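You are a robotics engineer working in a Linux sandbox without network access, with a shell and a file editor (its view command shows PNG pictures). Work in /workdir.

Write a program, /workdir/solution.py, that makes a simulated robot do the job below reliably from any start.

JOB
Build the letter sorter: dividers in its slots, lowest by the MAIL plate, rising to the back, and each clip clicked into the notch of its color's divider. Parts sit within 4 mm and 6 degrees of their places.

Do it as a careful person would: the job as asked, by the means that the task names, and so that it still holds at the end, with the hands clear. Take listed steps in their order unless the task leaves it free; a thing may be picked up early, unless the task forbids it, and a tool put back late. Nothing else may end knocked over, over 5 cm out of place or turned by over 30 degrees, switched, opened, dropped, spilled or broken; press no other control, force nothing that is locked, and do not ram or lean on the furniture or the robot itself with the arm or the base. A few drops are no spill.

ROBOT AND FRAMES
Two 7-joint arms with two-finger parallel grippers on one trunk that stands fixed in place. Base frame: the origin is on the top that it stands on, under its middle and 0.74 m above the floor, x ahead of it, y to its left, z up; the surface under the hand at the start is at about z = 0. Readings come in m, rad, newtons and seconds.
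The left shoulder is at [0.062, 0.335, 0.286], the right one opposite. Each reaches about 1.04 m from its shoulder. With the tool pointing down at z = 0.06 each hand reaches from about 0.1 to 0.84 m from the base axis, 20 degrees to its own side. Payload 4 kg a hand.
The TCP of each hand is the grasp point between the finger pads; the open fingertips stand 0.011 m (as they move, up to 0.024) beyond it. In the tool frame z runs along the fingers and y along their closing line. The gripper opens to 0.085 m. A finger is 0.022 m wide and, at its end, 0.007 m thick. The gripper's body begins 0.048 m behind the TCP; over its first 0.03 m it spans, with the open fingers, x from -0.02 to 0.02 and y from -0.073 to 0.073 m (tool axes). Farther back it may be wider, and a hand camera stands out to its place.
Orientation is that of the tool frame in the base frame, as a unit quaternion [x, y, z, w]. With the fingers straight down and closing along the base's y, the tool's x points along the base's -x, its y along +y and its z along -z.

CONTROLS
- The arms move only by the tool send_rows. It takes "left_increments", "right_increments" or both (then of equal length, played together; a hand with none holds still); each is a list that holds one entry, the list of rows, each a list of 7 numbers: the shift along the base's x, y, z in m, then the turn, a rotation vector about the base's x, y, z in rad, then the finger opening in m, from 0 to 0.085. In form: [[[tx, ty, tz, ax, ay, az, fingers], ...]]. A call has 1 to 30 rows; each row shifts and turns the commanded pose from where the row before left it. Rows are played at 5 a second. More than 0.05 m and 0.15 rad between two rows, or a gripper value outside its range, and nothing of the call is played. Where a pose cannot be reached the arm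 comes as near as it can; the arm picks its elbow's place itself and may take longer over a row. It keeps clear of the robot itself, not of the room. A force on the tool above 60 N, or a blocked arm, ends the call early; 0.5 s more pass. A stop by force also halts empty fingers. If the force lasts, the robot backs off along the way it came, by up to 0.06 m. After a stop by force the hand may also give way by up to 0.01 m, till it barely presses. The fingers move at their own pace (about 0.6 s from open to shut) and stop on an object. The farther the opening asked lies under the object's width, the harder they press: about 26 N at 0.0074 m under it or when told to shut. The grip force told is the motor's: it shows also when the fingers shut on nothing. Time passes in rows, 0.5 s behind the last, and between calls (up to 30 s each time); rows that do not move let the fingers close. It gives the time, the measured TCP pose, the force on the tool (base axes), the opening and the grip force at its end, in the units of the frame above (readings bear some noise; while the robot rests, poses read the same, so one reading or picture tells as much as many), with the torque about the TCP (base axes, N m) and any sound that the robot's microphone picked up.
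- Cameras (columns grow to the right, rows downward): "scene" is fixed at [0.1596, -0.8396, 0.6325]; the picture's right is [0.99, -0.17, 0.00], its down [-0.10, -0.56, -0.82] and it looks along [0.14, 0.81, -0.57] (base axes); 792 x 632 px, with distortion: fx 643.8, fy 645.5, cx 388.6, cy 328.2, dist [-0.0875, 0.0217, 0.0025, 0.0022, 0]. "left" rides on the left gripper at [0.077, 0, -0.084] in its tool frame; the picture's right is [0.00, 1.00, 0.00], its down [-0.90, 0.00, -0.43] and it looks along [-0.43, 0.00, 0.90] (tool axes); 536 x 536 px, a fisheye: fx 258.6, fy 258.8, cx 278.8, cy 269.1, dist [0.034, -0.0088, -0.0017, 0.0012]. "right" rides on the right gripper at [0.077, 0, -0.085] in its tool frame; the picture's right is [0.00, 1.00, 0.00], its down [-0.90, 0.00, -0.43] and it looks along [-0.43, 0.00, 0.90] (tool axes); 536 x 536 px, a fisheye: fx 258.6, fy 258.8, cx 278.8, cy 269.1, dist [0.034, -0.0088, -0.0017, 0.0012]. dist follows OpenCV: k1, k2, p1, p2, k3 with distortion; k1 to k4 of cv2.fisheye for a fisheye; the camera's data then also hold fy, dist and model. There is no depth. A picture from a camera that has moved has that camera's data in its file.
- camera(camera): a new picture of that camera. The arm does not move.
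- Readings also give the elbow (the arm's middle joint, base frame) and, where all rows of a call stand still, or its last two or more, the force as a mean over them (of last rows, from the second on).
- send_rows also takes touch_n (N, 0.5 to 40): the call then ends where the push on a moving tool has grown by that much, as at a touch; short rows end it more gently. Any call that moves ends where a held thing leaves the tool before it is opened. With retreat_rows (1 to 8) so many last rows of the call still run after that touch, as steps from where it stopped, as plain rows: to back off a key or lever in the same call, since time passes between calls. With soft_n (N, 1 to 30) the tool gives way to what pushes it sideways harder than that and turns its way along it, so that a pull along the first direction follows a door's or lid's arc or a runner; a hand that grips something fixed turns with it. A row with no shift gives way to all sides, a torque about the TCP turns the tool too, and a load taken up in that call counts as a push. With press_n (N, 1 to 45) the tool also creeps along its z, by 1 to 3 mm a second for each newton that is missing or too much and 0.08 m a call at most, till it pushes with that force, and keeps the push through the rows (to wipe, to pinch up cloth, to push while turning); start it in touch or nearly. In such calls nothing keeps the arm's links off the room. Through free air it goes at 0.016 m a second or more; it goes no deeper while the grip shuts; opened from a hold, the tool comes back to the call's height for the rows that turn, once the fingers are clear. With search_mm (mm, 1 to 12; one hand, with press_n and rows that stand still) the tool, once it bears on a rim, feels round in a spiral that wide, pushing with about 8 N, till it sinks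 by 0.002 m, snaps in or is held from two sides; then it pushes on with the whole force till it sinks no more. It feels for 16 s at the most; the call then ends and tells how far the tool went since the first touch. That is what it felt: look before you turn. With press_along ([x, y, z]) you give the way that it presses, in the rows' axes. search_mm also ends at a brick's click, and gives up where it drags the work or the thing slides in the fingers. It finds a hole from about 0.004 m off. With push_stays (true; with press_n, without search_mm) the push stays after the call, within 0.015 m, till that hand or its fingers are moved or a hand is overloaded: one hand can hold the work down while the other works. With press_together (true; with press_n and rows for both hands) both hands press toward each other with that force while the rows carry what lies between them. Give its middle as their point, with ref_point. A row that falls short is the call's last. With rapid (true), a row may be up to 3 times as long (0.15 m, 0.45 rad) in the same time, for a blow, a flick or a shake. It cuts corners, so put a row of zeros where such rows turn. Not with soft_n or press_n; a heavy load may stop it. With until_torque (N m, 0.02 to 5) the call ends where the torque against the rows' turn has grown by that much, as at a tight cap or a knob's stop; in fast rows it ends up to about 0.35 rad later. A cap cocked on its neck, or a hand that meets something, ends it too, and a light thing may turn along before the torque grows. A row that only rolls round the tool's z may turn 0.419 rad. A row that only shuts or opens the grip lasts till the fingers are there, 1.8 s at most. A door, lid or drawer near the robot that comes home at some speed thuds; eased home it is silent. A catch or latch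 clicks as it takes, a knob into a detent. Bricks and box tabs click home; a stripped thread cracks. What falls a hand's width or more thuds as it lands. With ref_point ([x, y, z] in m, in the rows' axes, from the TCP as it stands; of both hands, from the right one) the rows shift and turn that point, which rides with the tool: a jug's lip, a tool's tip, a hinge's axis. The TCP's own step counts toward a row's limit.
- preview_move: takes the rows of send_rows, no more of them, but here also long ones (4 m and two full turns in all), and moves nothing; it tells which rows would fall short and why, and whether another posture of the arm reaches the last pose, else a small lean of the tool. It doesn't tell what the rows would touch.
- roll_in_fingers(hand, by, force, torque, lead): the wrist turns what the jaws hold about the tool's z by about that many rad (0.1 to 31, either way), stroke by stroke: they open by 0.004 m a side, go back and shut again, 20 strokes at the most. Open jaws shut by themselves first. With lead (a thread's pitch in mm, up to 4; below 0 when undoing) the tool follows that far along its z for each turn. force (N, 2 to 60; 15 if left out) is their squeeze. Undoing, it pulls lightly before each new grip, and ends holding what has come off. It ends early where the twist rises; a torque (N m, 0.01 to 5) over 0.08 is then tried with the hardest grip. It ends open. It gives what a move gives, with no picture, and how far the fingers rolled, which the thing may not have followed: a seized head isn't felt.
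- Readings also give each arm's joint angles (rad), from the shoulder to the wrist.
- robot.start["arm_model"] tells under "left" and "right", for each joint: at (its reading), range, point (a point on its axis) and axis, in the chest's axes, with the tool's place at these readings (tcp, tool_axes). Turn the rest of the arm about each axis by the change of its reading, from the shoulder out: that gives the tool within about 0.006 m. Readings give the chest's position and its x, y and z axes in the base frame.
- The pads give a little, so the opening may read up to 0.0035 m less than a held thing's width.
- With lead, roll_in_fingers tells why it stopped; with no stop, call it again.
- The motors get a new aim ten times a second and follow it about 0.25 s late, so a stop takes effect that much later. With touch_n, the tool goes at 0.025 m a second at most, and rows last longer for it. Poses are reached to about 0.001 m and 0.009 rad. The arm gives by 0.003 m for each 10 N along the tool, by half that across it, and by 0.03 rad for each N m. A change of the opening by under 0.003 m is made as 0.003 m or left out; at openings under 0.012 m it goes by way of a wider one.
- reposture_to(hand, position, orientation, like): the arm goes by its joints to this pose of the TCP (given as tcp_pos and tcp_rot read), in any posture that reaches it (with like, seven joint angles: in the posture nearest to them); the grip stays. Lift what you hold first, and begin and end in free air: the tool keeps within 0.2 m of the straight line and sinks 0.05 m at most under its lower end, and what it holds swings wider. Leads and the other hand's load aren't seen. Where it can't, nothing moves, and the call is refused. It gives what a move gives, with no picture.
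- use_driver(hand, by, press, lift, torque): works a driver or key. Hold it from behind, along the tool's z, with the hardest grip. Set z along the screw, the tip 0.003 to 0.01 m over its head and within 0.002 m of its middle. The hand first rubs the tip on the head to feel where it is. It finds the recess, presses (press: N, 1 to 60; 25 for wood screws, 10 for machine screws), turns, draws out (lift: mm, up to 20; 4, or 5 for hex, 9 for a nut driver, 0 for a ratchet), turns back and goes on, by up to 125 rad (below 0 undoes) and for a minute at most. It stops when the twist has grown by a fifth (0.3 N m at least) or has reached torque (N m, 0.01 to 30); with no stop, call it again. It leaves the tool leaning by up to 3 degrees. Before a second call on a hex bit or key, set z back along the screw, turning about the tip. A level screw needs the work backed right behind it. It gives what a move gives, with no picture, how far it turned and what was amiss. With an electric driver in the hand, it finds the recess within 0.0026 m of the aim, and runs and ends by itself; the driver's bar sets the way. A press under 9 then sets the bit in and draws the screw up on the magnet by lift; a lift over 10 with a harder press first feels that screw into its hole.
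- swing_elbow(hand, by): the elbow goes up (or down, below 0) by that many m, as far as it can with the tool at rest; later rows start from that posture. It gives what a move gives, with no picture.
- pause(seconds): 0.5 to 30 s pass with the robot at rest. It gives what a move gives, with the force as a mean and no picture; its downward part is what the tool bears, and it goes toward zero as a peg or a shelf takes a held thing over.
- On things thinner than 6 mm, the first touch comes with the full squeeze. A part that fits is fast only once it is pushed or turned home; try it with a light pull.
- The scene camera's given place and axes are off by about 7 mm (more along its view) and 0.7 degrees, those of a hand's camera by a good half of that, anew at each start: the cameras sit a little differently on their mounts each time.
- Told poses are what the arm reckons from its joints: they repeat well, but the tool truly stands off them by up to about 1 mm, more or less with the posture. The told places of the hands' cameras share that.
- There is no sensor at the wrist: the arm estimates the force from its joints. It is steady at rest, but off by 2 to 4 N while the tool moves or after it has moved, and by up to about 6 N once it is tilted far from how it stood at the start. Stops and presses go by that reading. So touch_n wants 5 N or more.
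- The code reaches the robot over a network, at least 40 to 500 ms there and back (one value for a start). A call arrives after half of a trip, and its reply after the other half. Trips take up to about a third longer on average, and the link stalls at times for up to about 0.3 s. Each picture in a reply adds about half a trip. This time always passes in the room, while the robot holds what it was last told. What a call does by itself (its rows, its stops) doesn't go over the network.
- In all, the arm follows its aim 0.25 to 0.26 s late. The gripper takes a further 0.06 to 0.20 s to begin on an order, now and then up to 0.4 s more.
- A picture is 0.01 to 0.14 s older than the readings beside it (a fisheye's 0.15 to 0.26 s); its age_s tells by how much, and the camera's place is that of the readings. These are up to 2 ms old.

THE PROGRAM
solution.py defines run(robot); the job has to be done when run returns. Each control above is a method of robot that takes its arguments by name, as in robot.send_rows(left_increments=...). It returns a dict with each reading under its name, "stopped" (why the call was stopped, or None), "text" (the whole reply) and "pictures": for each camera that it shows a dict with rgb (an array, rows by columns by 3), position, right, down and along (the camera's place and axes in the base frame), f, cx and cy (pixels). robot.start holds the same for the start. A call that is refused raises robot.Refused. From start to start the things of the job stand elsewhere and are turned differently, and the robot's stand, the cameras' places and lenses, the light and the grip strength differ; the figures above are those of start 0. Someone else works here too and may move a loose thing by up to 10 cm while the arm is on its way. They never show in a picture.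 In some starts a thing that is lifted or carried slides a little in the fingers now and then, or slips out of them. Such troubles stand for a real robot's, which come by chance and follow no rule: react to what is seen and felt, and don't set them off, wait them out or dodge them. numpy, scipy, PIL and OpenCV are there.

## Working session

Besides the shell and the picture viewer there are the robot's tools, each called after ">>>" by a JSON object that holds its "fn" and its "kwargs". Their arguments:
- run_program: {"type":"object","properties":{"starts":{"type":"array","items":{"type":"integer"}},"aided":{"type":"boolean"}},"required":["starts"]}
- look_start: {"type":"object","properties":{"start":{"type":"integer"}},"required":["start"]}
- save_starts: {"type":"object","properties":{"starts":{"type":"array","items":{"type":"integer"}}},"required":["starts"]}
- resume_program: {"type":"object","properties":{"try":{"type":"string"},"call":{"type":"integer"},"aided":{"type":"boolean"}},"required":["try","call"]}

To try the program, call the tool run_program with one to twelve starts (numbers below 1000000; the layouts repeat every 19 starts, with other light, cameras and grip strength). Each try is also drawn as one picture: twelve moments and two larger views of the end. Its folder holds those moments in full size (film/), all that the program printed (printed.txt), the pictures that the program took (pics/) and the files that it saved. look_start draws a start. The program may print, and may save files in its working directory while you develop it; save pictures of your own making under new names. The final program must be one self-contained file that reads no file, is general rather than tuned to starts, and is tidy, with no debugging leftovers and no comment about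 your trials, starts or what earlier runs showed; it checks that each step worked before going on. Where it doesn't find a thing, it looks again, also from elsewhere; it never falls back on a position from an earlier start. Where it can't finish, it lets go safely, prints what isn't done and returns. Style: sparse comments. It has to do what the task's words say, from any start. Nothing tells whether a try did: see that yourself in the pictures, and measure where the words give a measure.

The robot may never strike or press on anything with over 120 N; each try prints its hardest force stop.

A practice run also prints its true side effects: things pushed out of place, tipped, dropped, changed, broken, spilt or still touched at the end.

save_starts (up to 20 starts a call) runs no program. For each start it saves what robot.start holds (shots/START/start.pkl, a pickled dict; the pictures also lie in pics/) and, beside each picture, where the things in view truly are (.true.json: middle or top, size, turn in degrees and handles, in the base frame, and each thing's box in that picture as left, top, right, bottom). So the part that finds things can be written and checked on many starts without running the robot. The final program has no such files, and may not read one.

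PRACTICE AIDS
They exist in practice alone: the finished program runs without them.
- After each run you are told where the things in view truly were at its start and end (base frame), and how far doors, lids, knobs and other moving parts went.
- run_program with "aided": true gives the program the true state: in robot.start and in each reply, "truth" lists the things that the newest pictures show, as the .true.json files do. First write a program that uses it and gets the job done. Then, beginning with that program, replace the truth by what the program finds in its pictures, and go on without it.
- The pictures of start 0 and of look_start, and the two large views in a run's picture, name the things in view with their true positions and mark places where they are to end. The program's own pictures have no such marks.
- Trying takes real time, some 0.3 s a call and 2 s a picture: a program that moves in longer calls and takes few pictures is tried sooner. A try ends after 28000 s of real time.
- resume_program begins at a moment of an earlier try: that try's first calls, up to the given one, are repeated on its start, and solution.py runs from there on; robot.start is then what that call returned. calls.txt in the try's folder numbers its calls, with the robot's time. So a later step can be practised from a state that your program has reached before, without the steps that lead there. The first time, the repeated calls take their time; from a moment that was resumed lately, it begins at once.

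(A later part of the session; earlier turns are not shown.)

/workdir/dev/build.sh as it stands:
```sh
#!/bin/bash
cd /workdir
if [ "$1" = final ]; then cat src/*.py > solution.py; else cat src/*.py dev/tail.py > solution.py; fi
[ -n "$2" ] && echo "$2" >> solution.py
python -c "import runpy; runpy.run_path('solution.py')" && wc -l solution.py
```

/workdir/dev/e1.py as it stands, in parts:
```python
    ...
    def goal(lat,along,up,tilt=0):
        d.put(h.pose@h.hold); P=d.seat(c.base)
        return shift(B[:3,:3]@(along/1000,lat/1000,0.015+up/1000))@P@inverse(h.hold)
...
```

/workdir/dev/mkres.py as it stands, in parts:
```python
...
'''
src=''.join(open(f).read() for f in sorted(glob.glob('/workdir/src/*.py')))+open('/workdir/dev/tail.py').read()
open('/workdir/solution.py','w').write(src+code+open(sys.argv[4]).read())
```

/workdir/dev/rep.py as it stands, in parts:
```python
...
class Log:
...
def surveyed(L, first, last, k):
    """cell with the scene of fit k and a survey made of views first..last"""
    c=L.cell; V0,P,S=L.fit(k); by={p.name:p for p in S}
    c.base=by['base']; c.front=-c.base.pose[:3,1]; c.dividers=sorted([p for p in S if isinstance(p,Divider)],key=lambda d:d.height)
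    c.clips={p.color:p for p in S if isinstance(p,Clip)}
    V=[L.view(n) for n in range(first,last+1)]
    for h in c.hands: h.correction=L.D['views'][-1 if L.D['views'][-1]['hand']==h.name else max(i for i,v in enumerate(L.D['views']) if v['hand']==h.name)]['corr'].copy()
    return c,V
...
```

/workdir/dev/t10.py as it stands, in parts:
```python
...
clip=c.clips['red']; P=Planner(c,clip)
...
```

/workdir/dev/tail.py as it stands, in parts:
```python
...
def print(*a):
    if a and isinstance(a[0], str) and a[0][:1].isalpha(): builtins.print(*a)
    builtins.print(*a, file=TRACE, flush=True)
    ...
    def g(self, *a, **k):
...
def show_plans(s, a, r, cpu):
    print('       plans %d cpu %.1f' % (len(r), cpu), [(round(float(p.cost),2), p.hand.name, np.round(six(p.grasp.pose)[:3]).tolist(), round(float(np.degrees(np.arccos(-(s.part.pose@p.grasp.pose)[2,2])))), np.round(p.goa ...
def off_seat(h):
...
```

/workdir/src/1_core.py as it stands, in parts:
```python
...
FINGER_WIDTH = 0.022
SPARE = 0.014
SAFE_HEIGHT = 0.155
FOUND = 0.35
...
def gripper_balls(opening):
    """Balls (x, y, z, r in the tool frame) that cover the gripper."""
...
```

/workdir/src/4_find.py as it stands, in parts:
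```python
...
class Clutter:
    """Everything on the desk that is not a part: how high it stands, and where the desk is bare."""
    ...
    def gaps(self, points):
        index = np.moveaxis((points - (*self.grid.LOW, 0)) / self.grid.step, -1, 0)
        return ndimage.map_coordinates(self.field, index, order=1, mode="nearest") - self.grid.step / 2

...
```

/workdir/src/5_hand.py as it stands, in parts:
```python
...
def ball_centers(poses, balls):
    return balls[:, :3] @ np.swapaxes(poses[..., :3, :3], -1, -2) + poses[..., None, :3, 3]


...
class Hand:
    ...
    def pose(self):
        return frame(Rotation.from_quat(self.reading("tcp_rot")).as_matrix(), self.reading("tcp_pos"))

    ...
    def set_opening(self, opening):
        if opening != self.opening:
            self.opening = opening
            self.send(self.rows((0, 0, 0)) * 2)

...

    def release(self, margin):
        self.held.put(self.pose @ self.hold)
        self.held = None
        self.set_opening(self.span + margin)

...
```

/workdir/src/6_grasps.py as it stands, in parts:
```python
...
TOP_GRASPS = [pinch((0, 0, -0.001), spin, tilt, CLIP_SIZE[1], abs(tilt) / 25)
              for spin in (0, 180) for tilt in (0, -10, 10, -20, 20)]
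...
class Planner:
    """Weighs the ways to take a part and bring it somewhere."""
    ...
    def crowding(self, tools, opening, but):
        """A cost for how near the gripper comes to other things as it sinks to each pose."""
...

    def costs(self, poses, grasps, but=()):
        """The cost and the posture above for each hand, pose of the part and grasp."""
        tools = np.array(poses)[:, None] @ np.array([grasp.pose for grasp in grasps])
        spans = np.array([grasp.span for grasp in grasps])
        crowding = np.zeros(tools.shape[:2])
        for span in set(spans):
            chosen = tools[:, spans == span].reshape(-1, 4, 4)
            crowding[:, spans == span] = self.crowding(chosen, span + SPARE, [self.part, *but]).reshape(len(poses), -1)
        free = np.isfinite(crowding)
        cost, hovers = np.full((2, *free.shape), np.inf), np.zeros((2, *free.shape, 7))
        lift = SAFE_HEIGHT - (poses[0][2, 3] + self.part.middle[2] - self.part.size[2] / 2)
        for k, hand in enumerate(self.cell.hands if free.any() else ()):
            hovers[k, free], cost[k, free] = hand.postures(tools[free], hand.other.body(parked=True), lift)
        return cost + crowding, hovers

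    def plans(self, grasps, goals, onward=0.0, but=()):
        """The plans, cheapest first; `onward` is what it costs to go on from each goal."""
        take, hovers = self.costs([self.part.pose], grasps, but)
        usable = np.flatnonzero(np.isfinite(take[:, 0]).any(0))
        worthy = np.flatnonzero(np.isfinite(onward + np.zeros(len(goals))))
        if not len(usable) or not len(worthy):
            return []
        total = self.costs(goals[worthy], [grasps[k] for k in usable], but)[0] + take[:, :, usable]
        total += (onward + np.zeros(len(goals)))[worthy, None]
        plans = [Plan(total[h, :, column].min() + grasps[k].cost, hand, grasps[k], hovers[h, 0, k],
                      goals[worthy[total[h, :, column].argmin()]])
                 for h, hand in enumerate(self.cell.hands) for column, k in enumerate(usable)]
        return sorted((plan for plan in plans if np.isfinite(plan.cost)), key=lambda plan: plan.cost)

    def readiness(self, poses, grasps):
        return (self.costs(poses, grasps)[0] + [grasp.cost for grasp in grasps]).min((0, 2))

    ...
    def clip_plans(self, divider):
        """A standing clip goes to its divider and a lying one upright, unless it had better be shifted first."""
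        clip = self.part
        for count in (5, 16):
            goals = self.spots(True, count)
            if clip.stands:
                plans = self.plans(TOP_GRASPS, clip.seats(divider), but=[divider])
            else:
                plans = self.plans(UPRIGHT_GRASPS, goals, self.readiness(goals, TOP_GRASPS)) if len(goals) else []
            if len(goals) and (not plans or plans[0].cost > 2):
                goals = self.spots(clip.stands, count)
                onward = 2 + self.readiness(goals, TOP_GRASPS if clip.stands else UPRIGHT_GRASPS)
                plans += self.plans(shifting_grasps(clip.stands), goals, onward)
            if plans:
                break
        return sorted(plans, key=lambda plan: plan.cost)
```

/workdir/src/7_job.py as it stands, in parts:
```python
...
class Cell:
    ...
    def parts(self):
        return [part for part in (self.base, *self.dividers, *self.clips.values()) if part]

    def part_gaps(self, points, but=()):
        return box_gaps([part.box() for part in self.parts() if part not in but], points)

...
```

```bash
cd /workdir && python - <<'E'
import re
p='src/6_grasps.py'; s=open(p).read()
s=s.replace('''    def costs(self, poses, grasps, but=()):
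        """The cost and the posture above for each hand, pose of the part and grasp."""''','''    def costs(self, poses, grasps, spare, but=()):
        """The cost and the posture above for each hand, pose of the part and grasp, opened by `spare`."""''')
s=s.replace("self.crowding(chosen, span + SPARE, [self.part, *but])","self.crowding(chosen, span + spare, [self.part, *but])")
s=s.replace("take, hovers = self.costs([self.part.pose], grasps, but)","take, hovers = self.costs([self.part.pose], grasps, SPARE, but)")
s=s.replace("[grasps[k] for k in usable], but)[0]","[grasps[k] for k in usable], LET_GO, but)[0]")
s=s.replace("self.costs(poses, grasps)[0]","self.costs(poses, grasps, SPARE)[0]")
open(p,'w').write(s)
p='src/1_core.py'; s=open(p).read()
s=s.replace("SPARE = 0.014\n","SPARE, LET_GO = 0.014, 0.006\n")
open(p,'w').write(s)
p='src/5_hand.py'; s=open(p).read()
s=s.replace("def release(self, margin):","def release(self):").replace("self.set_opening(self.span + margin)","self.set_opening(self.span + LET_GO)")
open(p,'w').write(s)
p='src/7_job.py'; s=open(p).read()
s=re.sub(r"hand\.release\([^)]*\)","hand.release()",s)
open(p,'w').write(s)
p='dev/tail.py'; s=open(p).read()
s=s.replace("np.arccos(-(s.part.pose@p.grasp.pose)[2,2])","np.arccos(np.clip(-(s.part.pose@p.grasp.pose)[2,2],-1,1))")
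open(p,'w').write(s)
E
grep -n "fit#" runs/017_start3/trace.txt | sed -n '44,56p' | cut -c1-120; cat dev/t10.py
```

```text
123:      fit#43 [53] red clip 0.74 [-0.9, -0.1, 0.1, 0.0, 0.4, 0.0]
132:      fit#44 [54] red clip 0.80 [-0.4, 0.0, -0.2, 0.0, -0.0, -0.5]
133:      fit#45 [55] red clip 0.92 [0.8, -0.3, -0.7, 0.0, 0.0, 0.6]
142:      fit#46 [56] red clip 0.77 [-1.1, -0.2, -0.2, 0.0, -0.0, -0.1]
143:      fit#47 [57] red clip 0.92 [1.5, -0.4, -0.5, -0.0, -0.0, -0.3]
152:      fit#48 [58] red clip 0.79 [-0.2, 0.5, -0.2, 0.0, -0.0, -0.4]
153:      fit#49 [59] red clip 0.90 [0.8, -0.6, -0.7, -0.0, 0.0, 0.6]
176:      fit#50 [69] red clip 0.80 [-0.3, 1.4, -0.1, -0.0, -0.0, -0.7]
177:      fit#51 [70] red clip 0.91 [0.6, -0.7, -0.6, -0.0, 0.0, -0.2]
186:      fit#52 [71] red clip 0.76 [-0.7, 0.7, -0.1, -0.0, -0.0, -0.2]
187:      fit#53 [72] red clip 0.90 [0.8, -0.8, -0.5, -0.0, -0.0, 0.7]
196:      fit#54 [73] red clip 0.81 [-1.1, 0.7, -0.2, 0.0, -0.0, -0.4]
197:      fit#55 [74] red clip 0.92 [0.7, -0.9, -0.5, -0.0, -0.0, -0.1]
exec(open('/workdir/dev/rep.py').read())
L=Log('015_start4'); c,V=surveyed(L,49,57,45)
d=c.dividers[3]; d.put(d.seat(c.base)); c.base.carried.append(d)
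c.clutter=Clutter(V,c.parts())
save([clutter_image(c)],'a.png',1)
clip=c.clips['red']; P=Planner(c,clip)
tools=np.array([clip.pose@g.pose for g in UPRIGHT_GRASPS]); balls=gripper_balls(0.054)
print(bottom(tools,balls), P.crowding(tools,0.054,[clip]))
ce=ball_centers(tools,balls)
print((c.part_gaps(ce,[clip])-balls[:,3]).min(1),(c.clutter.gaps(ce)-balls[:,3]).min(1))
print(c.clutter.spots(clip.pose[:3,3],[p for p in c.parts() if p is not clip],5))
print([ (six(t)[:3], t[:3,2]) for t in tools])
print(P.costs([clip.pose],UPRIGHT_GRASPS)[0])
goals=P.spots(True,5); print(len(goals), P.readiness(goals,TOP_GRASPS))
tools=np.array([goals[1]@g.pose for g in TOP_GRASPS]); print(bottom(tools,gripper_balls(0.028))*1000)
tools=np.array([goals[1]@g.pose for g in UPRIGHT_GRASPS]); print(bottom(tools,gripper_balls(0.054))*1000,[t[:3,2] for t in tools])
print(P.clip_plans(c.dividers[0])[:1])
print('----')
tools=np.array([clip.pose@g.pose for g in UPRIGHT_GRASPS])[[1,4]]
for h in c.hands:
    seeds=h.arm.seeds(tools); q,good=h.arm.solve(np.repeat(tools,5,0),seeds.reshape(-1,7)); print(h.name,good,h.arm.strain(q),h.room(q,HULL,h.other.body(True))*1000)
    pts=h.arm.forward(q)[0]; links=h.arm.link_centers(pts); print((links[:,8:,2]-h.arm.radii[8:]).min(1), pts[0,:,2]); print(q[[2,7]])
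print(h.arm.low,h.arm.high)
```

```bash
cd /workdir/dev && cat > t13.py <<'E'
exec(open('/workdir/dev/rep.py').read())
for run,a,b,k in (('017_start3',60,68,50),):
    L=Log(run); c,V=surveyed(L,a,b,k)
    c.clutter=Clutter(V,c.parts())
    clip=c.clips['red']; P=Planner(c,clip)
    for d in c.dividers:
        seats=clip.seats(d)
        tools=np.array([seats[0]@g.pose for g in TOP_GRASPS]); 
        balls=gripper_balls(0.02); ce=ball_centers(tools,balls)
        print(d.name,(c.part_gaps(ce,[clip,d])-balls[:,3]).min(1)*1000,(c.clutter.gaps(ce)-balls[:,3]).min(1)*1000)
        print(P.costs(seats,TOP_GRASPS,LET_GO,[d])[0])
        print([(p.cost,p.hand.name,p.goal[:3,3]) for p in P.clip_plans(d)[:2]])
E
python t13.py
```

```text
red divider [1.77 1.77 1.77 1.77 1.77 1.77 1.77 1.77 1.77 1.77] [135.66 136.85 134.64 119.47 132.49 135.66 134.64 136.85 113.93 134.42]
[[[0.78 0.78 0.78 0.95 0.95 0.76 0.76 0.78 0.75 0.96]
  [0.76 0.76 0.78 0.75 0.96 0.78 0.78 0.78 0.95 0.95]]

 [[0.77 0.76 0.96 0.75 2.25 0.77 0.97 0.78 2.3  0.78]
  [0.77 0.97 0.78 2.3  0.78 0.77 0.76 0.96 0.75 2.25]]]
[(np.float64(0.7696421330202798), 'left', array([0.22, 0.04, 0.07])), (np.float64(0.7870029643054393), 'left', array([0.22, 0.04, 0.07]))]
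yellow divider [1.94 1.94 1.94 1.93 1.93 1.94 1.94 1.94 1.93 1.93] [140.82 139.71 141.37 129.9  140.45 140.82 141.37 139.71 129.66 138.79]
[[[0.76 0.75 0.76 0.81 0.77 0.75 0.74 0.76 0.73 0.83]
  [0.75 0.74 0.76 0.73 0.83 0.76 0.75 0.76 0.81 0.77]]

 [[0.75 0.74 0.78 0.74 1.21 0.75 0.74 0.76 1.23 0.76]
  [0.75 0.74 0.76 1.23 0.76 0.75 0.74 0.78 0.74 1.21]]]
[(np.float64(0.7476063044811483), 'left', array([0.25, 0.04, 0.09])), (np.float64(0.7649671357663078), 'left', array([0.25, 0.04, 0.09]))]
green divider [2.22 2.23 2.21 2.23 2.21 2.22 2.21 2.23 2.21 2.23] [146.09 144.87 147.45 143.83 148.68 146.09 147.45 144.87 146.11 143.83]
[[[0.72 0.71 0.73 0.76 0.73 0.71 0.71 0.73 0.7  0.71]
  [0.71 0.71 0.73 0.7  0.71 0.72 0.71 0.73 0.76 0.73]]

 [[0.72 0.71 0.74 0.7  0.82 0.71 0.7  0.72 0.85 0.72]
  [0.71 0.7  0.72 0.85 0.72 0.72 0.71 0.74 0.7  0.82]]]
[(np.float64(0.7096930301739298), 'left', array([0.28, 0.04, 0.1 ])), (np.float64(0.7270538614590893), 'left', array([0.28, 0.04, 0.1 ]))]
blue divider [14.69 13.71 13.67 12.72 12.69 14.69 13.67 13.71 12.69 12.72] [155.24 153.95 156.67 152.83 158.17 155.24 156.67 153.95 158.17 152.83]
[[[0.02 0.01 0.03 0.02 0.04 0.02 0.01 0.04 0.01 0.02]
  [0.02 0.01 0.04 0.01 0.02 0.02 0.01 0.03 0.02 0.04]]

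 [[0.03 0.02 0.04 0.01 0.02 0.01 0.   0.02 0.04 0.03]
  [0.01 0.   0.02 0.04 0.03 0.03 0.02 0.04 0.01 0.02]]]
[(np.float64(0.013069571337302953), 'left', array([0.3 , 0.04, 0.12])), (np.float64(0.03043040262246255), 'left', array([0.3 , 0.04, 0.12]))]
```

```bash
cd /workdir && python - <<'E'
p='src/6_grasps.py'; s=open(p).read()
s=s.replace("take, hovers = self.costs([self.part.pose], grasps, SPARE, but)","take, hovers = self.costs([self.part.pose], grasps, SPARE)")
s=s.replace("plans = self.plans(TOP_GRASPS, clip.seats(divider), but=[divider])","plans = self.plans(TOP_GRASPS, clip.seats(divider), but=self.cell.dividers)")
open(p,'w').write(s)
p='src/5_hand.py'; s=open(p).read()
s=s.replace("self.set_opening(self.span + LET_GO)","self.set_opening(max(self.span + LET_GO, 0.013))")
open(p,'w').write(s)
E
dev/build.sh dev "ROUNDS=5"; cat runs/017_start3/calls.txt | sed -n '150,260p' | cut -c1-140
```

```text
1620 solution.py
150 315.4 s pause
151 315.5 s camera
152 318.3 s send_rows
153 319.1 s send_rows
154 320.1 s send_rows
155 322.3 s send_rows
156 323.4 s pause
157 323.5 s camera
158 324.8 s send_rows
159 327.4 s reposture_to
160 329.0 s send_rows
161 332.3 s send_rows
162 340.2 s reposture_to
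163 341.4 s pause
164 341.5 s camera
165 341.7 s preview_move
166 347.1 s send_rows
167 348.2 s pause
168 348.3 s camera
169 349.3 s send_rows
170 350.1 s send_rows
171 350.9 s send_rows
172 352.6 s send_rows
173 353.4 s send_rows
174 354.2 s send_rows
175 355.1 s send_rows
176 356.5 s send_rows
177 359.1 s send_rows
178 361.5 s reposture_to
179 362.6 s pause
180 362.7 s camera
181 368.2 s send_rows
182 371.0 s reposture_to
183 372.1 s pause
184 372.2 s camera
185 373.4 s pause
186 373.5 s camera
187 376.5 s send_rows
188 377.3 s send_rows
189 378.1 s send_rows
190 378.9 s send_rows
191 381.2 s send_rows
192 382.4 s pause
193 382.4 s camera
194 384.0 s send_rows
195 386.7 s reposture_to
196 388.1 s send_rows
197 396.9 s reposture_to
198 398.5 s send_rows
199 399.9 s reposture_to
200 401.1 s pause
201 401.1 s camera
202 403.6 s reposture_to
203 404.7 s pause
204 404.8 s camera
205 408.6 s reposture_to
206 409.7 s pause
207 409.8 s camera
208 412.4 s reposture_to
209 413.6 s pause
210 413.6 s camera
211 421.1 s reposture_to
212 422.2 s pause
213 422.3 s camera
214 428.8 s reposture_to
215 430.0 s reposture_to
216 431.1 s pause
217 431.2 s camera
218 433.5 s reposture_to
219 434.6 s pause
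220 434.7 s camera
221 437.7 s reposture_to
222 438.8 s pause
223 438.9 s camera
224 446.2 s reposture_to
225 447.3 s pause
226 447.4 s camera
227 454.5 s reposture_to
228 469.1 s send_rows
229 471.3 s reposture_to
230 479.6 s reposture_to
231 480.6 s pause
232 480.8 s camera
233 480.9 s preview_move
234 487.4 s send_rows
235 488.4 s pause
236 488.6 s camera
237 489.4 s send_rows
238 490.3 s send_rows
239 491.1 s send_rows
240 492.4 s send_rows
241 493.8 s send_rows
242 496.6 s send_rows
243 500.2 s reposture_to
244 503.9 s reposture_to
245 509.5 s send_rows
246 510.3 s send_rows
247 511.1 s send_rows
248 512.0 s send_rows
249 515.3 s send_rows
250 516.5 s send_rows
251 519.4 s send_rows
252 522.4 s send_rows
253 525.5 s reposture_to
254 528.4 s reposture_to
255 535.4 s reposture_to
256 536.5 s pause
257 536.6 s camera
258 536.8 s preview_move
259 543.1 s send_rows
260 544.2 s pause
```

>>> {"fn": "run_program", "kwargs": {"starts": [13,14,15,16]}}

```text
start 13: the program ran to its end; ended at 921 s after 444 calls; force stops 0; side effects: none; picture: runs/018_start13/film.png
truly, at the start (base frame, m): red striped divider middle [0.225, -0.005, 0.038], turned -91.0 degrees; yellow striped divider middle [0.205, 0.404, 0.046], turned -91.0 degrees; green striped divider middle [0.265, 0.402, 0.054], turned -91.0 degrees; blue striped divider middle [0.285, -0.006, 0.062], turned -91.0 degrees; red label clip middle [0.344, -0.14, 0.007], turned -134.0 degrees; yellow label clip middle [0.212, -0.345, 0.007], turned -111.0 degrees; green label clip middle [0.284, -0.226, 0.007], turned 92.0 degrees; blue label clip middle [0.26, -0.141, 0.007], turned -137.0 degrees; teal marker cap middle [0.447, -0.228, 0.117], turned -164.0 degrees; button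 of the rear black pen middle [0.467, -0.234, 0.121], slid to -0.0 (shut 0.0, open 0.006); green highlighter cap middle [0.411, -0.245, 0.107], turned -163.0 degrees; button of the front black pen middle [0.402, -0.279, 0.127], slid to -0.0 (shut 0.0, open 0.006); button of the blue pen middle [0.473, -0.274, 0.121], slid to -0.0 (shut 0.0, open 0.006); button of the side black pen middle [0.447, -0.297, 0.12], slid to -0.0 (shut 0.0, open 0.006); black pen middle [0.419, -0.254, 0.063], turned 170.0 degrees; black pen middle [0.447, -0.264, 0.06], turned 144.0 degrees
truly, at the end (base frame, m): red striped divider middle [0.22, 0.19, 0.042], turned -90.0 degrees; yellow striped divider middle [0.248, 0.19, 0.05], turned -90.0 degrees; green striped divider middle [0.276, 0.19, 0.058], turned 90.0 degrees; blue striped divider middle [0.304, 0.19, 0.066], turned -90.0 degrees; red label clip middle [0.22, 0.19, 0.069], turned 90.0 degrees; yellow label clip middle [0.165, -0.157, 0.007], turned 90.0 degrees; green label clip middle [0.284, -0.226, 0.007], turned 92.0 degrees; blue label clip middle [0.26, -0.141, 0.007], turned -137.0 degrees; button of the side black pen middle [0.447, -0.297, 0.12], slid to -0.0 (shut 0.0, open 0.006); button of the front black pen middle [0.402, -0.279, 0.127], slid to -0.0 (shut 0.0, open 0.006); button of the blue pen middle [0.473, -0.274, 0.121], slid to -0.0 (shut 0.0, open 0.006); green highlighter cap middle [0.411, -0.245, 0.107], turned -163.0 degrees; button of the rear black pen middle [0.467, -0.234, 0.121], slid to -0.0 (shut 0.0, open 0.006); teal marker cap middle [0.447, -0.228, 0.117], turned -164.0 degrees; rose quartz stone middle [0.399, 0.607, 0.063], turned -85.0 degrees; blue pen middle [0.437, -0.272, 0.061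], turned 152.0 degrees
truly, parts that move: button of the rear black pen slides from 0 (shut) to 6 (open) mm: -0 at the start, -0 to -0 on the way, -0 at the end; button of the front black pen slides from 0 (shut) to 6 (open) mm: -0 at the start, -0 to -0 on the way, -0 at the end; button of the blue pen slides from 0 (shut) to 6 (open) mm: -0 at the start, -0 to -0 on the way, -0 at the end; button of the side black pen slides from 0 (shut) to 6 (open) mm: -0 at the start, -0 to -0 on the way, -0 at the end
Looking again: the yellow clip is not where it was.
Looking again: the yellow clip is not where it was.
Looking again: the yellow clip is not where it was.
Looking again: the yellow clip is not where it was.
Not done: the yellow clip is not clicked on; the green clip is not clicked on; the blue clip is not clicked on.
cpu 78.041420505

start 14: the program ran to its end; ended at 988 s after 468 calls; force stops 0; side effects: none; picture: runs/018_start14/film.png
truly, at the start (base frame, m): red striped divider middle [0.215, -0.175, 0.038], turned -90.0 degrees; yellow striped divider middle [0.21, 0.277, 0.046], turned -88.0 degrees; green striped divider middle [0.27, 0.279, 0.054], turned -88.0 degrees; blue striped divider middle [0.275, -0.175, 0.062], turned -90.0 degrees; red label clip middle [0.334, -0.134, 0.007], turned 62.0 degrees; yellow label clip middle [0.251, -0.415, 0.007], turned 21.0 degrees; green label clip middle [0.351, -0.297, 0.007], turned -26.0 degrees; blue label clip middle [0.249, -0.324, 0.007], turned 153.0 degrees; button of the blue pen middle [0.473, -0.424, 0.121], slid to -0.0 (shut 0.0, open 0.006); button of the rear black pen middle [0.467, -0.384, 0.121], slid to -0.0 (shut 0.0, open 0.006); teal marker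 cap middle [0.447, -0.378, 0.117], turned -164.0 degrees; button of the side black pen middle [0.447, -0.447, 0.12], slid to -0.0 (shut 0.0, open 0.006); button of the front black pen middle [0.402, -0.429, 0.127], slid to -0.0 (shut 0.0, open 0.006); green highlighter cap middle [0.411, -0.395, 0.107], turned -163.0 degrees; black pen middle [0.447, -0.414, 0.06], turned 144.0 degrees; blue pen middle [0.437, -0.422, 0.061], turned 152.0 degrees
truly, at the end (base frame, m): red striped divider middle [0.22, 0.04, 0.042], turned -90.0 degrees; yellow striped divider middle [0.248, 0.04, 0.05], turned -90.0 degrees; green striped divider middle [0.276, 0.04, 0.058], turned -90.0 degrees; blue striped divider middle [0.304, 0.04, 0.066], turned -90.0 degrees; red label clip middle [0.22, 0.041, 0.07], turned -91.0 degrees; yellow label clip middle [0.248, 0.04, 0.085], turned -90.0 degrees; green label clip middle [0.335, -0.497, 0.007], turned -150.0 degrees; blue label clip middle [0.249, -0.324, 0.007], turned 153.0 degrees; button of the front black pen middle [0.402, -0.429, 0.127], slid to -0.0 (shut 0.0, open 0.006); button of the side black pen middle [0.447, -0.447, 0.12], slid to -0.0 (shut 0.0, open 0.006); button of the blue pen middle [0.473, -0.424, 0.121], slid to -0.0 (shut 0.0, open 0.006); button of the rear black pen middle [0.467, -0.384, 0.121], slid to -0.0 (shut 0.0, open 0.006); teal marker cap middle [0.447, -0.378, 0.117], turned -164.0 degrees; green highlighter cap middle [0.411, -0.395, 0.107], turned -163.0 degrees; black pen middle [0.419, -0.404, 0.063], turned 170.0 degrees; blue pen middle [0.437, -0.422, 0.061], turned 152.0 degrees
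truly, parts that move: button of the blue pen slides from 0 (shut) to 6 (open) mm: -0 at the start, -0 to -0 on the way, -0 at the end; button of the rear black pen slides from 0 (shut) to 6 (open) mm: -0 at the start, -0 to -0 on the way, -0 at the end; button of the side black pen slides from 0 (shut) to 6 (open) mm: -0 at the start, -0 to -0 on the way, -0 at the end; button of the front black pen slides from 0 (shut) to 6 (open) mm: -0 at the start, -0 to -0 on the way, -0 at the end; near louvred closet door turns from 0 (shut) to 75 (open) degrees: -0 at the start, -0 to -0 on the way, -0 at the end
Looking again: the red clip is not where it was.
Looking again: the red clip slipped out of the fingers.
Looking again: no hand can take the green clip.
Looking again: no hand can take the green clip.
Not done: the green clip is not clicked on; the blue clip is not clicked on.
cpu 83.191295283

start 15: the program ran to its end; ended at 1169 s after 547 calls; force stops 0; side effects: none; picture: runs/018_start15/film.png
truly, at the start (base frame, m): red striped divider middle [0.221, -0.172, 0.038], turned -90.0 degrees; yellow striped divider middle [0.215, 0.255, 0.046], turned -90.0 degrees; green striped divider middle [0.275, 0.255, 0.054], turned -90.0 degrees; blue striped divider middle [0.281, -0.172, 0.062], turned -90.0 degrees; red label clip middle [0.341, -0.259, 0.007], turned 160.0 degrees; yellow label clip middle [0.219, -0.365, 0.007], turned 69.0 degrees; green label clip middle [0.282, -0.34, 0.007], turned 92.0 degrees; blue label clip middle [0.216, -0.305, 0.007], turned -28.0 degrees; button of the side black pen middle [0.447, -0.447, 0.12], slid to -0.0 (shut 0.0, open 0.006); button of the blue pen middle [0.473, -0.424,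 0.121], slid to -0.0 (shut 0.0, open 0.006); button of the front black pen middle [0.402, -0.429, 0.127], slid to -0.0 (shut 0.0, open 0.006); button of the rear black pen middle [0.467, -0.384, 0.121], slid to -0.0 (shut 0.0, open 0.006); teal marker cap middle [0.447, -0.378, 0.117], turned -164.0 degrees; green highlighter cap middle [0.411, -0.395, 0.107], turned -163.0 degrees; blue pen middle [0.437, -0.422, 0.061], turned 152.0 degrees; black pen middle [0.447, -0.414, 0.06], turned 144.0 degrees
truly, at the end (base frame, m): red striped divider middle [0.22, 0.041, 0.042], turned -90.0 degrees; yellow striped divider middle [0.248, 0.04, 0.05], turned -90.0 degrees; green striped divider middle [0.276, 0.041, 0.058], turned -90.0 degrees; blue striped divider middle [0.304, 0.041, 0.066], turned -90.0 degrees; red label clip middle [0.22, 0.041, 0.069], turned 90.0 degrees; yellow label clip middle [0.248, 0.04, 0.085], turned 90.0 degrees; green label clip middle [0.276, 0.041, 0.101], turned 90.0 degrees; blue label clip middle [0.304, 0.041, 0.117], turned 90.0 degrees; button of the front black pen middle [0.402, -0.429, 0.127], slid to -0.0 (shut 0.0, open 0.006); button of the side black pen middle [0.447, -0.447, 0.12], slid to -0.0 (shut 0.0, open 0.006); button of the blue pen middle [0.473, -0.424, 0.121], slid to -0.0 (shut 0.0, open 0.006); button of the rear black pen middle [0.467, -0.384, 0.121], slid to -0.0 (shut 0.0, open 0.006); teal marker cap middle [0.447, -0.378, 0.117], turned -165.0 degrees; green highlighter cap middle [0.411, -0.395, 0.107], turned -163.0 degrees; black pen middle [0.419, -0.404, 0.063], turned 169.0 degrees; blue pen middle [0.437, -0.422, 0.061], turned 152.0 degrees
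truly, parts that move: button of the side black pen slides from 0 (shut) to 6 (open) mm: -0 at the start, -0 to -0 on the way, -0 at the end; button of the blue pen slides from 0 (shut) to 6 (open) mm: -0 at the start, -0 to -0 on the way, -0 at the end; button of the front black pen slides from 0 (shut) to 6 (open) mm: -0 at the start, -0 to -0 on the way, -0 at the end; button of the rear black pen slides from 0 (shut) to 6 (open) mm: -0 at the start, -0 to -0 on the way, -0 at the end; near louvred closet door turns from 0 (shut) to 75 (open) degrees: -0 at the start, -0 to -0 on the way, -0 at the end
Looking again: no hand can take the red clip.
The letter sorter is built.
cpu 76.982779677

start 16: the program ran to its end; ended at 1247 s after 577 calls; force stops 0; side effects: none; picture: runs/018_start16/film.png
truly, at the start (base frame, m): red striped divider middle [0.274, -0.116, 0.038], turned -97.0 degrees; yellow striped divider middle [0.213, 0.339, 0.046], turned -90.0 degrees; green striped divider middle [0.273, 0.339, 0.054], turned -90.0 degrees; blue striped divider middle [0.334, -0.123, 0.062], turned -97.0 degrees; red label clip middle [0.28, -0.249, 0.007], turned -50.0 degrees; yellow label clip middle [0.215, -0.372, 0.007], turned 133.0 degrees; green label clip middle [0.323, -0.319, 0.007], turned 96.0 degrees; blue label clip middle [0.206, -0.203, 0.007], turned -50.0 degrees; button of the front black pen middle [0.402, -0.329, 0.127], slid to -0.0 (shut 0.0, open 0.006); button of the side black pen middle [0.447, -0.347, 0.12], slid to -0.0 (shut 0.0, open 0.006); button of the blue pen middle [0.473, -0.324, 0.121], slid to -0.0 (shut 0.0, open 0.006); button of the rear black pen middle [0.467, -0.284, 0.121],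 slid to -0.0 (shut 0.0, open 0.006); teal marker cap middle [0.447, -0.278, 0.117], turned -164.0 degrees; green highlighter cap middle [0.411, -0.295, 0.107], turned -163.0 degrees; black pen middle [0.419, -0.304, 0.063], turned 170.0 degrees; blue pen middle [0.437, -0.322, 0.061], turned 152.0 degrees
truly, at the end (base frame, m): red striped divider middle [0.221, 0.14, 0.042], turned -91.0 degrees; yellow striped divider middle [0.249, 0.139, 0.05], turned -91.0 degrees; green striped divider middle [0.277, 0.138, 0.058], turned -91.0 degrees; blue striped divider middle [0.305, 0.138, 0.066], turned -90.0 degrees; red label clip middle [0.221, 0.14, 0.069], turned 89.0 degrees; yellow label clip middle [0.249, 0.139, 0.085], turned -91.0 degrees; green label clip middle [0.232, -0.353, 0.007], turned -151.0 degrees; blue label clip middle [0.206, -0.203, 0.007], turned -50.0 degrees; button of the side black pen middle [0.447, -0.347, 0.12], slid to -0.0 (shut 0.0, open 0.006); button of the front black pen middle [0.402, -0.329, 0.127], slid to -0.0 (shut 0.0, open 0.006); button of the blue pen middle [0.473, -0.324, 0.121], slid to -0.0 (shut 0.0, open 0.006); button of the rear black pen middle [0.467, -0.284, 0.121], slid to -0.0 (shut 0.0, open 0.006); green highlighter cap middle [0.411, -0.295, 0.107], turned -163.0 degrees; teal marker cap middle [0.447, -0.278, 0.117], turned -165.0 degrees; rose quartz stone middle [0.399, 0.557, 0.063], turned -85.0 degrees; blue pen middle [0.437, -0.322, 0.061], turned 152.0 degrees
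truly, parts that move: button of the front black pen slides from 0 (shut) to 6 (open) mm: -0 at the start, -0 to -0 on the way, -0 at the end; button of the side black pen slides from 0 (shut) to 6 (open) mm: -0 at the start, -0 to -0 on the way, -0 at the end; button of the blue pen slides from 0 (shut) to 6 (open) mm: -0 at the start, -0 to -0 on the way, -0 at the end; button of the rear black pen slides from 0 (shut) to 6 (open) mm: -0 at the start, -0 to -0 on the way, -0 at the end
Looking again: the red clip slipped out of the fingers.
Looking again: the left hand finds no way to its goal.
Looking again: the yellow clip slipped out of the fingers.
Looking again: the green clip slipped out of the fingers.
Not done: the green clip is not clicked on; the blue clip is not clicked on.
cpu 85.790736961
```

```bash
cd /workdir; for s in 13 14 16; do echo == $s; sed -n '/mount_clip/,$p' runs/018_start$s/trace.txt | grep -v "settle\|other posture\|divider 0\.\|^        base" | cut -c1-175 | grep -v "fit#.*base" | head -90; done
```

```text
== 13
   436 mount_clip red clip red divider
       plans 6 cpu 0.4 [(0.83, 'left', [0.0, 19.0, 15.0], 45, [0.16, -0.19, 0.01])]
      fit#40 [50] red clip 0.92 [-0.1, -0.2, 0.1, 0.0, -0.5, -0.0]
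      fit#41 [51] red clip 0.91 [-0.7, 0.2, -0.2, 0.0, -0.0, -0.0]
       grip left 0.0401 24.4 [-0.3, 2.4, -0.1]
   471 set_down left
       feel 30.0 of 40.0  
       plans 6 cpu 0.1 [(0.82, 'left', [-4.0, 0.0, 23.0], 10, [0.22, 0.19, 0.07])]
      fit#42 [52] red clip 0.65 [-1.0, 1.2, -0.1, -0.0, 0.0, -0.3]
      fit#43 [53] red clip 0.72 [1.6, 0.1, -0.4, 0.0, -0.0, -0.1]
       grip left 0.0137 24.9 [1.5, 2.1, -2.4]
   520 click_on left red clip red divider
   520 bring left red divider
      fit#48 [55] red clip 0.79 [-1.2, -0.0, -0.2, 0.0, -1.9, -0.0]
       held [-0.4, 0.0, 23.2, 179.6, 0.0, 12.2] corr [-0.75, -3.19, 8.44, -0.07, 0.42, -0.06]
       feel 20.2 of 21.0 off [-0.4, 0.1, -0.1] 
       press True off [-0.2, 0.5, -1.7] [-1.3, -1.5, 17.8]
   546 mount_clip yellow clip yellow divider
       plans 0 cpu 0.0 []
       plans 6 cpu 0.3 [(2.21, 'left', [-6.0, 22.0, 0.0], 15, [0.16, -0.15, 0.01])]
      fit#51 [56] yellow clip 0.80 [-1.3, -0.1, -0.3, 0.0, 0.1, -0.0]
      fit#52 [57] yellow clip 0.91 [0.7, -0.6, -0.1, 0.0, 0.2, -0.0]
       grip left 0.0253 24.3 [1.8, 0.3, -0.6]
   574 set_down left
       feel 32.0 of 40.0  snap
       plans 8 cpu 0.4 [(0.37, 'left', [-0.0, 20.0, 14.0], 38, [0.16, -0.15, 0.01])]
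      fit#53 [58] yellow clip 0.82 [-2.2, -0.4, -0.4, -0.0, -0.0, 0.0]
      fit#54 [59] yellow clip 0.29 [0.4, -0.0, -1.2, 0.0, 0.0, 0.0]
Looking again: the yellow clip is not where it was.
   611 back_off 
   698 surveyed cpu 8 views..68 corr [[-1.5, 0.9, 3.7, 0.1, 0.4, 0.2], [-0.7, -3.2, 8.4, -0.1, 0.4, -0.1]]
        red clip  [219.6 190.2  68.6] yaw 89.9 up [-0.01  0.01  1.  ] []
        yellow clip  [ 164.4 -158.     7.8] yaw 89.6 up [-0.  1.  0.] []
        green clip  [ 283.3 -228.     6.6] yaw 91.6 up [-0.  1.  0.] []
        blue clip  [ 259.8 -141.9    7.3] yaw -136.4 up [0. 1. 0.] []
   698 mount_clip yellow clip yellow divider
       plans 8 cpu 0.4 [(0.31, 'left', [-0.0, 20.0, 14.0], 38, [0.2, -0.23, 0.01])]
      fit#55 [69] yellow clip 0.81 [0.8, -0.5, 0.3, -0.0, 0.7, 0.0]
      fit#56 [70] yellow clip 0.28 [0.3, 0.0, -0.5, -0.0, -1.1, -0.0]
Looking again: the yellow clip is not where it was.
   722 back_off 
   789 surveyed cpu 8 views..79 corr [[-1.5, 0.9, 3.7, 0.1, 0.4, 0.2], [-0.7, -3.2, 8.4, -0.1, 0.4, -0.1]]
        red clip  [219.1 189.9  69.3] yaw 89.8 up [ 0.   -0.01  1.  ] []
        yellow clip  [ 164.2 -157.7    6.6] yaw 90.1 up [-0.  1. -0.] []
        green clip  [ 283.9 -227.8    6.9] yaw 91.9 up [-0.  1.  0.] []
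        blue clip  [ 260.  -141.2    6.6] yaw -136.7 up [0. 1. 0.] []
   789 mount_clip yellow clip yellow divider
       plans 8 cpu 0.4 [(0.34, 'left', [-0.0, 20.0, 14.0], 38, [0.2, -0.23, 0.01])]
      fit#57 [80] yellow clip 0.83 [0.4, -0.4, -0.2, -0.0, 0.1, 0.0]
      fit#58 [81] yellow clip 0.28 [0.8, 0.0, -0.8, 0.0, -1.6, -0.0]
Looking again: the yellow clip is not where it was.
   812 back_off 
   889 surveyed cpu 9 views..90 corr [[-1.5, 0.9, 3.7, 0.1, 0.4, 0.2], [-0.7, -3.2, 8.4, -0.1, 0.4, -0.1]]
        red clip  [220.  190.7  68.7] yaw 89.8 up [0.01 0.   1.  ] []
        yellow clip  [ 164.3 -158.6    7.7] yaw 90.1 up [-0.  1.  0.] []
        green clip  [ 283.7 -227.9    6.8] yaw 92.0 up [-0.  1. -0.] []
        blue clip  [ 260.3 -141.9    6.9] yaw -137.2 up [-0.  1.  0.] []
   889 mount_clip yellow clip yellow divider
       plans 8 cpu 0.4 [(0.31, 'left', [-0.0, 20.0, 14.0], 38, [0.2, -0.23, 0.01])]
      fit#59 [91] yellow clip 0.81 [1.5, -0.4, 0.8, -0.0, -0.5, 0.0]
      fit#60 [92] yellow clip 0.28 [0.2, 0.0, -1.0, -0.0, -0.2, 0.0]
Looking again: the yellow clip is not where it was.
   914 back_off 
Not done: the yellow clip is not clicked on; the green clip is not clicked on; the blue clip is not clicked on.
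cpu 78.041420505
== 14
   459 mount_clip red clip red divider
       plans 4 cpu 0.4 [(0.59, 'right', [-0.0, 20.0, 14.0], 38, [0.3, -0.5, 0.01])]
      fit#40 [50] red clip 0.89 [1.1, -0.4, -0.3, -0.0, -0.6, -0.0]
      fit#41 [51] red clip 0.00 [0.0, -0.0, 0.0, -0.0, 0.0, 0.0]
Looking again: the red clip is not where it was.
   482 back_off 
   568 surveyed cpu 9 views..60 corr [[1.0, -1.4, -1.8, 0.0, 0.4, -0.1], [1.5, 2.2, -1.8, -0.6, 0.4, 0.2]]
        red clip  [350.9 -76.7   7.9] yaw 61.9 up [0. 1. 0.] []
        yellow clip  [ 251.5 -415.1    7. ] yaw 21.3 up [-0.  1. -0.] []
        green clip  [ 351.3 -296.6    6.8] yaw -26.0 up [-0.  1. -0.] []
        blue clip  [ 248.9 -323.4    7. ] yaw 153.5 up [0. 1. 0.] []
   568 mount_clip red clip red divider
       plans 5 cpu 0.4 [(0.34, 'right', [-0.0, 20.0, 14.0], 38, [0.38, 0.18, 0.01])]
      fit#42 [61] red clip 0.87 [1.1, -0.5, 0.4, -0.0, -0.2, -0.0]
      fit#43 [62] red clip 0.91 [-0.1, -1.0, -1.8, -0.0, -0.4, 0.0]
       grip right 0.0399 28.9 [-1.9, -1.7, 1.7]
   603 set_down right
       feel 31.9 of 40.0  
       plans 18 cpu 0.1 [(0.02, 'right', [0.0, 0.0, 23.0], 0, [0.22, 0.04, 0.07])]
      fit#44 [63] red clip 0.68 [-0.3, 1.0, -0.0, -0.0, -0.0, 0.3]
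      fit#45 [64] red clip 0.85 [-0.4, 0.4, -0.5, -0.0, 0.0, 0.1]
       grip right 0.0135 28.4 [-1.4, 1.0, 1.3]
   658 click_on right red clip red divider
   658 bring right red divider
       SLIP at 663.8 red clip tcp [220.  40. 156.] from [387. 175.  36.] stopped in row 3 (right hand): the held thing left the tool; the commanded pose is now the measured on
Looking again: the red clip slipped out of the fingers.
   664 back_off 
   732 surveyed cpu 9 views..74 corr [[1.0, -1.4, -1.8, 0.0, 0.4, -0.1], [1.5, 2.2, -1.8, -0.6, 0.4, 0.2]]
        red clip  [219.4  39.9  69.6] yaw -90.3 up [ 0.   -0.01  1.  ] []
        yellow clip  [ 250.9 -415.5    6.9] yaw 21.0 up [ 0.  1. -0.] []
        green clip  [ 351.2 -296.9    6.5] yaw -26.1 up [ 0.  1. -0.] []
        blue clip  [ 248.7 -323.6    6.9] yaw 153.9 up [ 0.  1. -0.] []
   732 mount_clip yellow clip yellow divider
       plans 4 cpu 0.4 [(0.61, 'right', [-0.0, 20.0, 14.0], 38, [0.33, -0.49, 0.01])]
      fit#48 [75] yellow clip 0.87 [0.9, -0.3, -0.9, -0.0, 0.1, 0.0]
      fit#49 [76] yellow clip 0.91 [0.1, -0.5, -1.5, -0.1, -0.4, 0.0]
       grip right 0.0399 29.2 [-2.9, 0.5, 2.0]
   764 set_down right
       feel 31.0 of 40.0  
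       plans 8 cpu 0.1 [(0.46, 'right', [0.0, 0.0, 23.0], 0, [0.25, 0.04, 0.09])]
      fit#50 [77] yellow clip 0.65 [3.8, 1.3, -0.1, -0.0, -0.0, -0.5]
      fit#51 [78] yellow clip 0.86 [-3.7, -0.4, -0.5, 0.0, 0.0, -0.2]
       grip right 0.0135 28.3 [-2.1, 0.7, 1.2]
   821 click_on right yellow clip yellow divider
   821 bring right yellow divider
      fit#56 [80] yellow clip 0.86 [0.6, 0.0, -3.2, 0.0, -0.3, -0.0]
       held [-0.9, 0.0, 26.9, -0.0, 179.6, 0.0] corr [0.93, -1.42, -1.78, 0.05, 0.4, -0.14]
       feel 19.3 of 21.0 off [0.4, 0.0, 0.7] 
       press True off [-0.3, 0.7, -0.8] [-1.0, -4.7, 23.6]
   847 mount_clip green clip green divider
       plans 3 cpu 0.3 [(2.74, 'right', [0.0, 18.0, 16.0], 52, [0.29, -0.5, 0.01])]
       plans 15 cpu 0.9 [(2.2, 'right', [0.0, 21.0, -6.0], 15, [0.33, -0.49, 0.01])]
      fit#59 [81] green clip 0.89 [0.1, -0.1, 0.2, -0.0, 0.4, 0.0]
      fit#60 [82] green clip 0.91 [0.2, -0.6, 0.9, 0.0, -0.2, 0.0]
       grip right 0.0399 28.4 [0.8, -0.1, 2.7]
   874 set_down right
       feel 30.9 of 40.0  snap
       plans 3 cpu 0.3 [(0.72, 'left', [-0.0, 20.0, 14.0], 38, [0.29, -0.5, 0.01])]
       no travel left [-0.32  0.17  0.    1.57 -0.    1.4   0.33] [ 1.14  1.11 -0.58  0.73  0.91  0.84  2.5 ]
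       no travel left [-0.32  0.17  0.    1.57 -0.    1.4   0.33] [ 1.06  1.08 -0.71  0.94  1.29  0.72  2.17]
       no travel left [-0.32  0.17  0.    1.57 -0.    1.4   0.33] [ 1.14  1.03 -0.46  0.95  1.04  0.61 -0.89]
Looking again: no hand can take the green clip.
   896 back_off 
   978 surveyed cpu 8 views..91 corr [[0.9, -1.4, -1.8, 0.0, 0.4, -0.1], [1.5, 2.2, -1.8, -0.6, 0.4, 0.2]]
        red clip  [219.4  40.9  69.6] yaw 89.8 up [-0.01 -0.    1.  ] []
        yellow clip  [247.6  40.2  85.2] yaw 89.8 up [0.01 0.   1.  ] []
        green clip  [ 335.9 -496.5    6.8] yaw -149.8 up [ 0.  1. -0.] []
        blue clip  [ 249.  -323.6    6.4] yaw 154.0 up [-0.  1. -0.] []
   978 mount_clip green clip green divider
       plans 3 cpu 0.3 [(0.95, 'left', [-0.0, 20.0, 14.0], 38, [0.24, -0.49, 0.01])]
       no travel left [-0.33  0.17 -0.    1.57 -0.    1.41  0.33] [ 1.14  1.11 -0.58  0.71  0.9   0.85  2.5 ]
       no travel left [-0.33  0.17 -0.    1.57 -0.    1.41  0.33] [ 1.07  1.09 -0.71  0.93  1.29  0.72  2.18]
       no travel left [-0.33  0.17 -0.    1.57 -0.    1.41  0.33] [ 1.15  1.03 -0.46  0.94  1.03  0.62 -0.89]
Looking again: no hand can take the green clip.
   988 back_off 
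Not done: the green clip is not clicked on; the blue clip is not clicked on.
cpu 83.191295283
== 16
   472 mount_clip red clip red divider
       plans 0 cpu 0.0 []
       plans 23 cpu 0.9 [(2.04, 'left', [0.0, 19.0, 0.0], 0, [0.16, -0.1, 0.01])]
      fit#40 [50] red clip 0.90 [0.1, -0.2, -0.5, -0.0, -0.3, -0.0]
      fit#41 [51] red clip 0.91 [-0.1, -0.1, 1.0, 0.0, 0.2, 0.0]
       grip left 0.04 24.9 [0.7, 0.0, -1.2]
   513 set_down left
       feel 31.4 of 40.0  
       plans 8 cpu 0.4 [(0.55, 'right', [0.0, 19.0, 15.0], 45, [0.16, -0.1, 0.01])]
      fit#42 [52] red clip 0.91 [1.1, -0.1, -1.0, 0.0, 0.4, 0.0]
      fit#43 [53] red clip 0.91 [-0.6, -0.6, -0.3, 0.0, -0.4, 0.0]
       grip right 0.04 24.6 [-1.7, 0.6, -1.5]
   573 set_down right
       feel 29.6 of 40.0  
       plans 14 cpu 0.1 [(0.44, 'left', [0.0, 0.0, 23.0], 0, [0.22, 0.14, 0.07])]
      fit#44 [54] red clip 0.79 [-0.1, 1.2, -0.1, -0.0, -0.0, 0.0]
      fit#45 [55] red clip 0.92 [1.1, 0.1, -0.5, 0.0, -0.0, -0.1]
       grip left 0.0137 24.6 [0.9, -0.2, -0.4]
       SLIP at 627.8 red clip tcp [ 166. -104.  110.] from [ 166. -104.   35.] stopped in row 6 (left hand): the held thing left the tool; the commanded pose is now the measur
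Looking again: the red clip slipped out of the fingers.
   628 back_off 
   718 surveyed cpu 9 views..64 corr [[-3.6, -3.1, -6.3, 0.0, 0.3, -0.1], [-0.4, -1.7, 2.1, 0.0, 0.2, 0.4]]
        red clip  [ 165.4 -101.9   12.7] yaw -1.4 up [-0. -0.  1.] []
        yellow clip  [ 215.7 -370.5    6.7] yaw 133.5 up [0. 1. 0.] []
        green clip  [ 322.7 -317.3    7.1] yaw 96.2 up [ 0.  1. -0.] []
        blue clip  [ 206.2 -201.8    7.1] yaw -50.7 up [-0.  1. -0.] []
   718 mount_clip red clip red divider
       plans 14 cpu 0.1 [(0.46, 'left', [0.0, 0.0, 23.0], 0, [0.22, 0.14, 0.07])]
      fit#46 [65] red clip 0.86 [0.4, -0.1, -0.1, 0.0, -0.0, 0.2]
      fit#47 [66] red clip 0.92 [0.6, -0.1, -0.4, 0.0, -0.0, 0.1]
       grip left 0.0137 24.6 [0.3, 0.1, -0.7]
   752 click_on left red clip red divider
   752 bring left red divider
      fit#52 [68] red clip 0.85 [0.4, 0.0, 0.0, 0.0, -0.1, -0.0]
       held [-0.3, 0.0, 23.5, -0.0, 179.9, -0.0] corr [-0.69, -1.72, 2.13, 0.05, 0.27, 0.39]
       feel 16.3 of 21.0 off [0.4, -0.5, 3.7] 
       press True off [-0.4, 0.4, -1.9] [-0.7, 4.3, 23.1]
   774 mount_clip yellow clip yellow divider
       plans 8 cpu 0.4 [(0.38, 'left', [0.0, 18.0, 16.0], 52, [0.24, -0.29, 0.01])]
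      fit#55 [69] yellow clip 0.91 [-0.0, -0.1, -1.0, 0.0, -1.4, -0.0]
      fit#56 [70] yellow clip 0.79 [-0.2, 0.0, -0.5, 0.0, 2.1, 0.0]
       grip left 0.04 24.6 [0.1, -1.5, 0.9]
   801 set_down left
       refused left [ 1.    0.92  0.09  1.02 -0.75  1.36 -1.25]
       refused left [ 1.    0.92  0.09  1.02 -0.75  1.36 -1.25]
       refused left [ 1.    0.92  0.09  1.02 -0.75  1.36 -1.25]
       refused left [ 1.    0.92  0.09  1.02 -0.75  1.36 -1.25]
       refused left [ 1.    0.92  0.09  1.02 -0.75  1.36 -1.25]
       no travel left [ 1.02  0.83  0.07  0.89 -0.98  1.35  1.6 ] [ 1.    0.92  0.09  1.02 -0.75  1.36 -1.25]
Looking again: the left hand finds no way to its goal.
   805 back_off 
   805 set_down left
       feel 29.7 of 40.0  snap
   892 surveyed cpu 9 views..79 corr [[-3.6, -3.1, -6.3, 0.0, 0.3, -0.1], [-0.7, -1.7, 2.1, 0.0, 0.3, 0.4]]
        red clip  [220.4 140.3  67.8] yaw 89.6 up [-0.01  0.    1.  ] []
        yellow clip  [ 214.3 -370.7    6.1] yaw 133.5 up [0. 1. 0.] []
        green clip  [ 322.6 -317.6    6.6] yaw 96.4 up [0. 1. 0.] []
        blue clip  [ 206.1 -201.8    6.8] yaw -50.0 up [0. 1. 0.] []
   892 mount_clip yellow clip yellow divider
       plans 8 cpu 0.3 [(0.4, 'left', [0.0, 18.0, 16.0], 52, [0.24, -0.28, 0.01])]
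      fit#57 [80] yellow clip 0.89 [0.1, -0.1, -1.2, 0.0, -0.3, -0.0]
      fit#58 [81] yellow clip 0.83 [-0.5, 0.1, 0.3, 0.0, 0.3, 0.0]
       grip left 0.04 25.1 [-0.5, -1.2, 0.9]
   929 set_down left
       feel 29.8 of 40.0  snap
       plans 8 cpu 0.1 [(0.32, 'left', [0.0, 0.0, 23.0], 0, [0.25, 0.14, 0.08])]
      fit#59 [82] yellow clip 0.77 [-0.9, 3.0, -0.0, 0.0, 0.0, -0.4]
      fit#60 [83] yellow clip 0.88 [-0.6, -0.1, -0.2, 0.0, -0.0, -0.4]
       grip left 0.0137 24.4 [0.5, 0.4, -0.4]
       SLIP at 983.0 yellow clip tcp [ 241. -281.  136.] from [ 242. -282.   35.] stopped in row 8 (left hand): the held thing left the tool; the commanded pose is now the mea
Looking again: the yellow clip slipped out of the fingers.
   983 back_off 
  1071 surveyed cpu 10 views..92 corr [[-3.6, -3.1, -6.3, 0.0, 0.3, -0.1], [-0.7, -1.7, 2.1, 0.0, 0.3, 0.4]]
        red clip  [220.6 140.7  68.2] yaw 89.3 up [-0.01  0.    1.  ] []
        yellow clip  [ 222.4 -245.7   12.2] yaw 115.9 up [0. 0. 1.] []
        green clip  [ 322.7 -317.5    6.6] yaw 96.6 up [0. 1. 0.] []
        blue clip  [ 206.4 -201.8    6.7] yaw -50.1 up [ 0.  1. -0.] []
  1071 mount_clip yellow clip yellow divider
       plans 10 cpu 0.1 [(0.41, 'left', [0.0, 0.0, 23.0], 0, [0.25, 0.14, 0.08])]
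      fit#61 [93] yellow clip 0.73 [0.5, -0.3, -0.1, -0.0, -0.0, 1.0]
      fit#62 [94] yellow clip 0.89 [-0.1, 0.2, -0.1, 0.0, -0.0, 0.4]
       grip left 0.0137 24.7 [0.6, 0.0, -0.2]
  1106 click_on left yellow clip yellow divider
  1106 bring left yellow divider
      fit#67 [96] yellow clip 0.86 [-0.4, -0.0, 0.4, -0.0, -1.0, 0.0]
       held [1.0, -0.0, 23.7, -0.0, 179.1, 0.0] corr [-0.67, -1.72, 2.13, 0.05, 0.27, 0.39]
       feel 19.1 of 21.0 off [-0.3, -0.2, 0.2] 
       press True off [-0.5, 0.5, -1.3] [-2.3, 2.5, 17.1]
  1127 mount_clip green clip green divider
       plans 0 cpu 0.0 []
```

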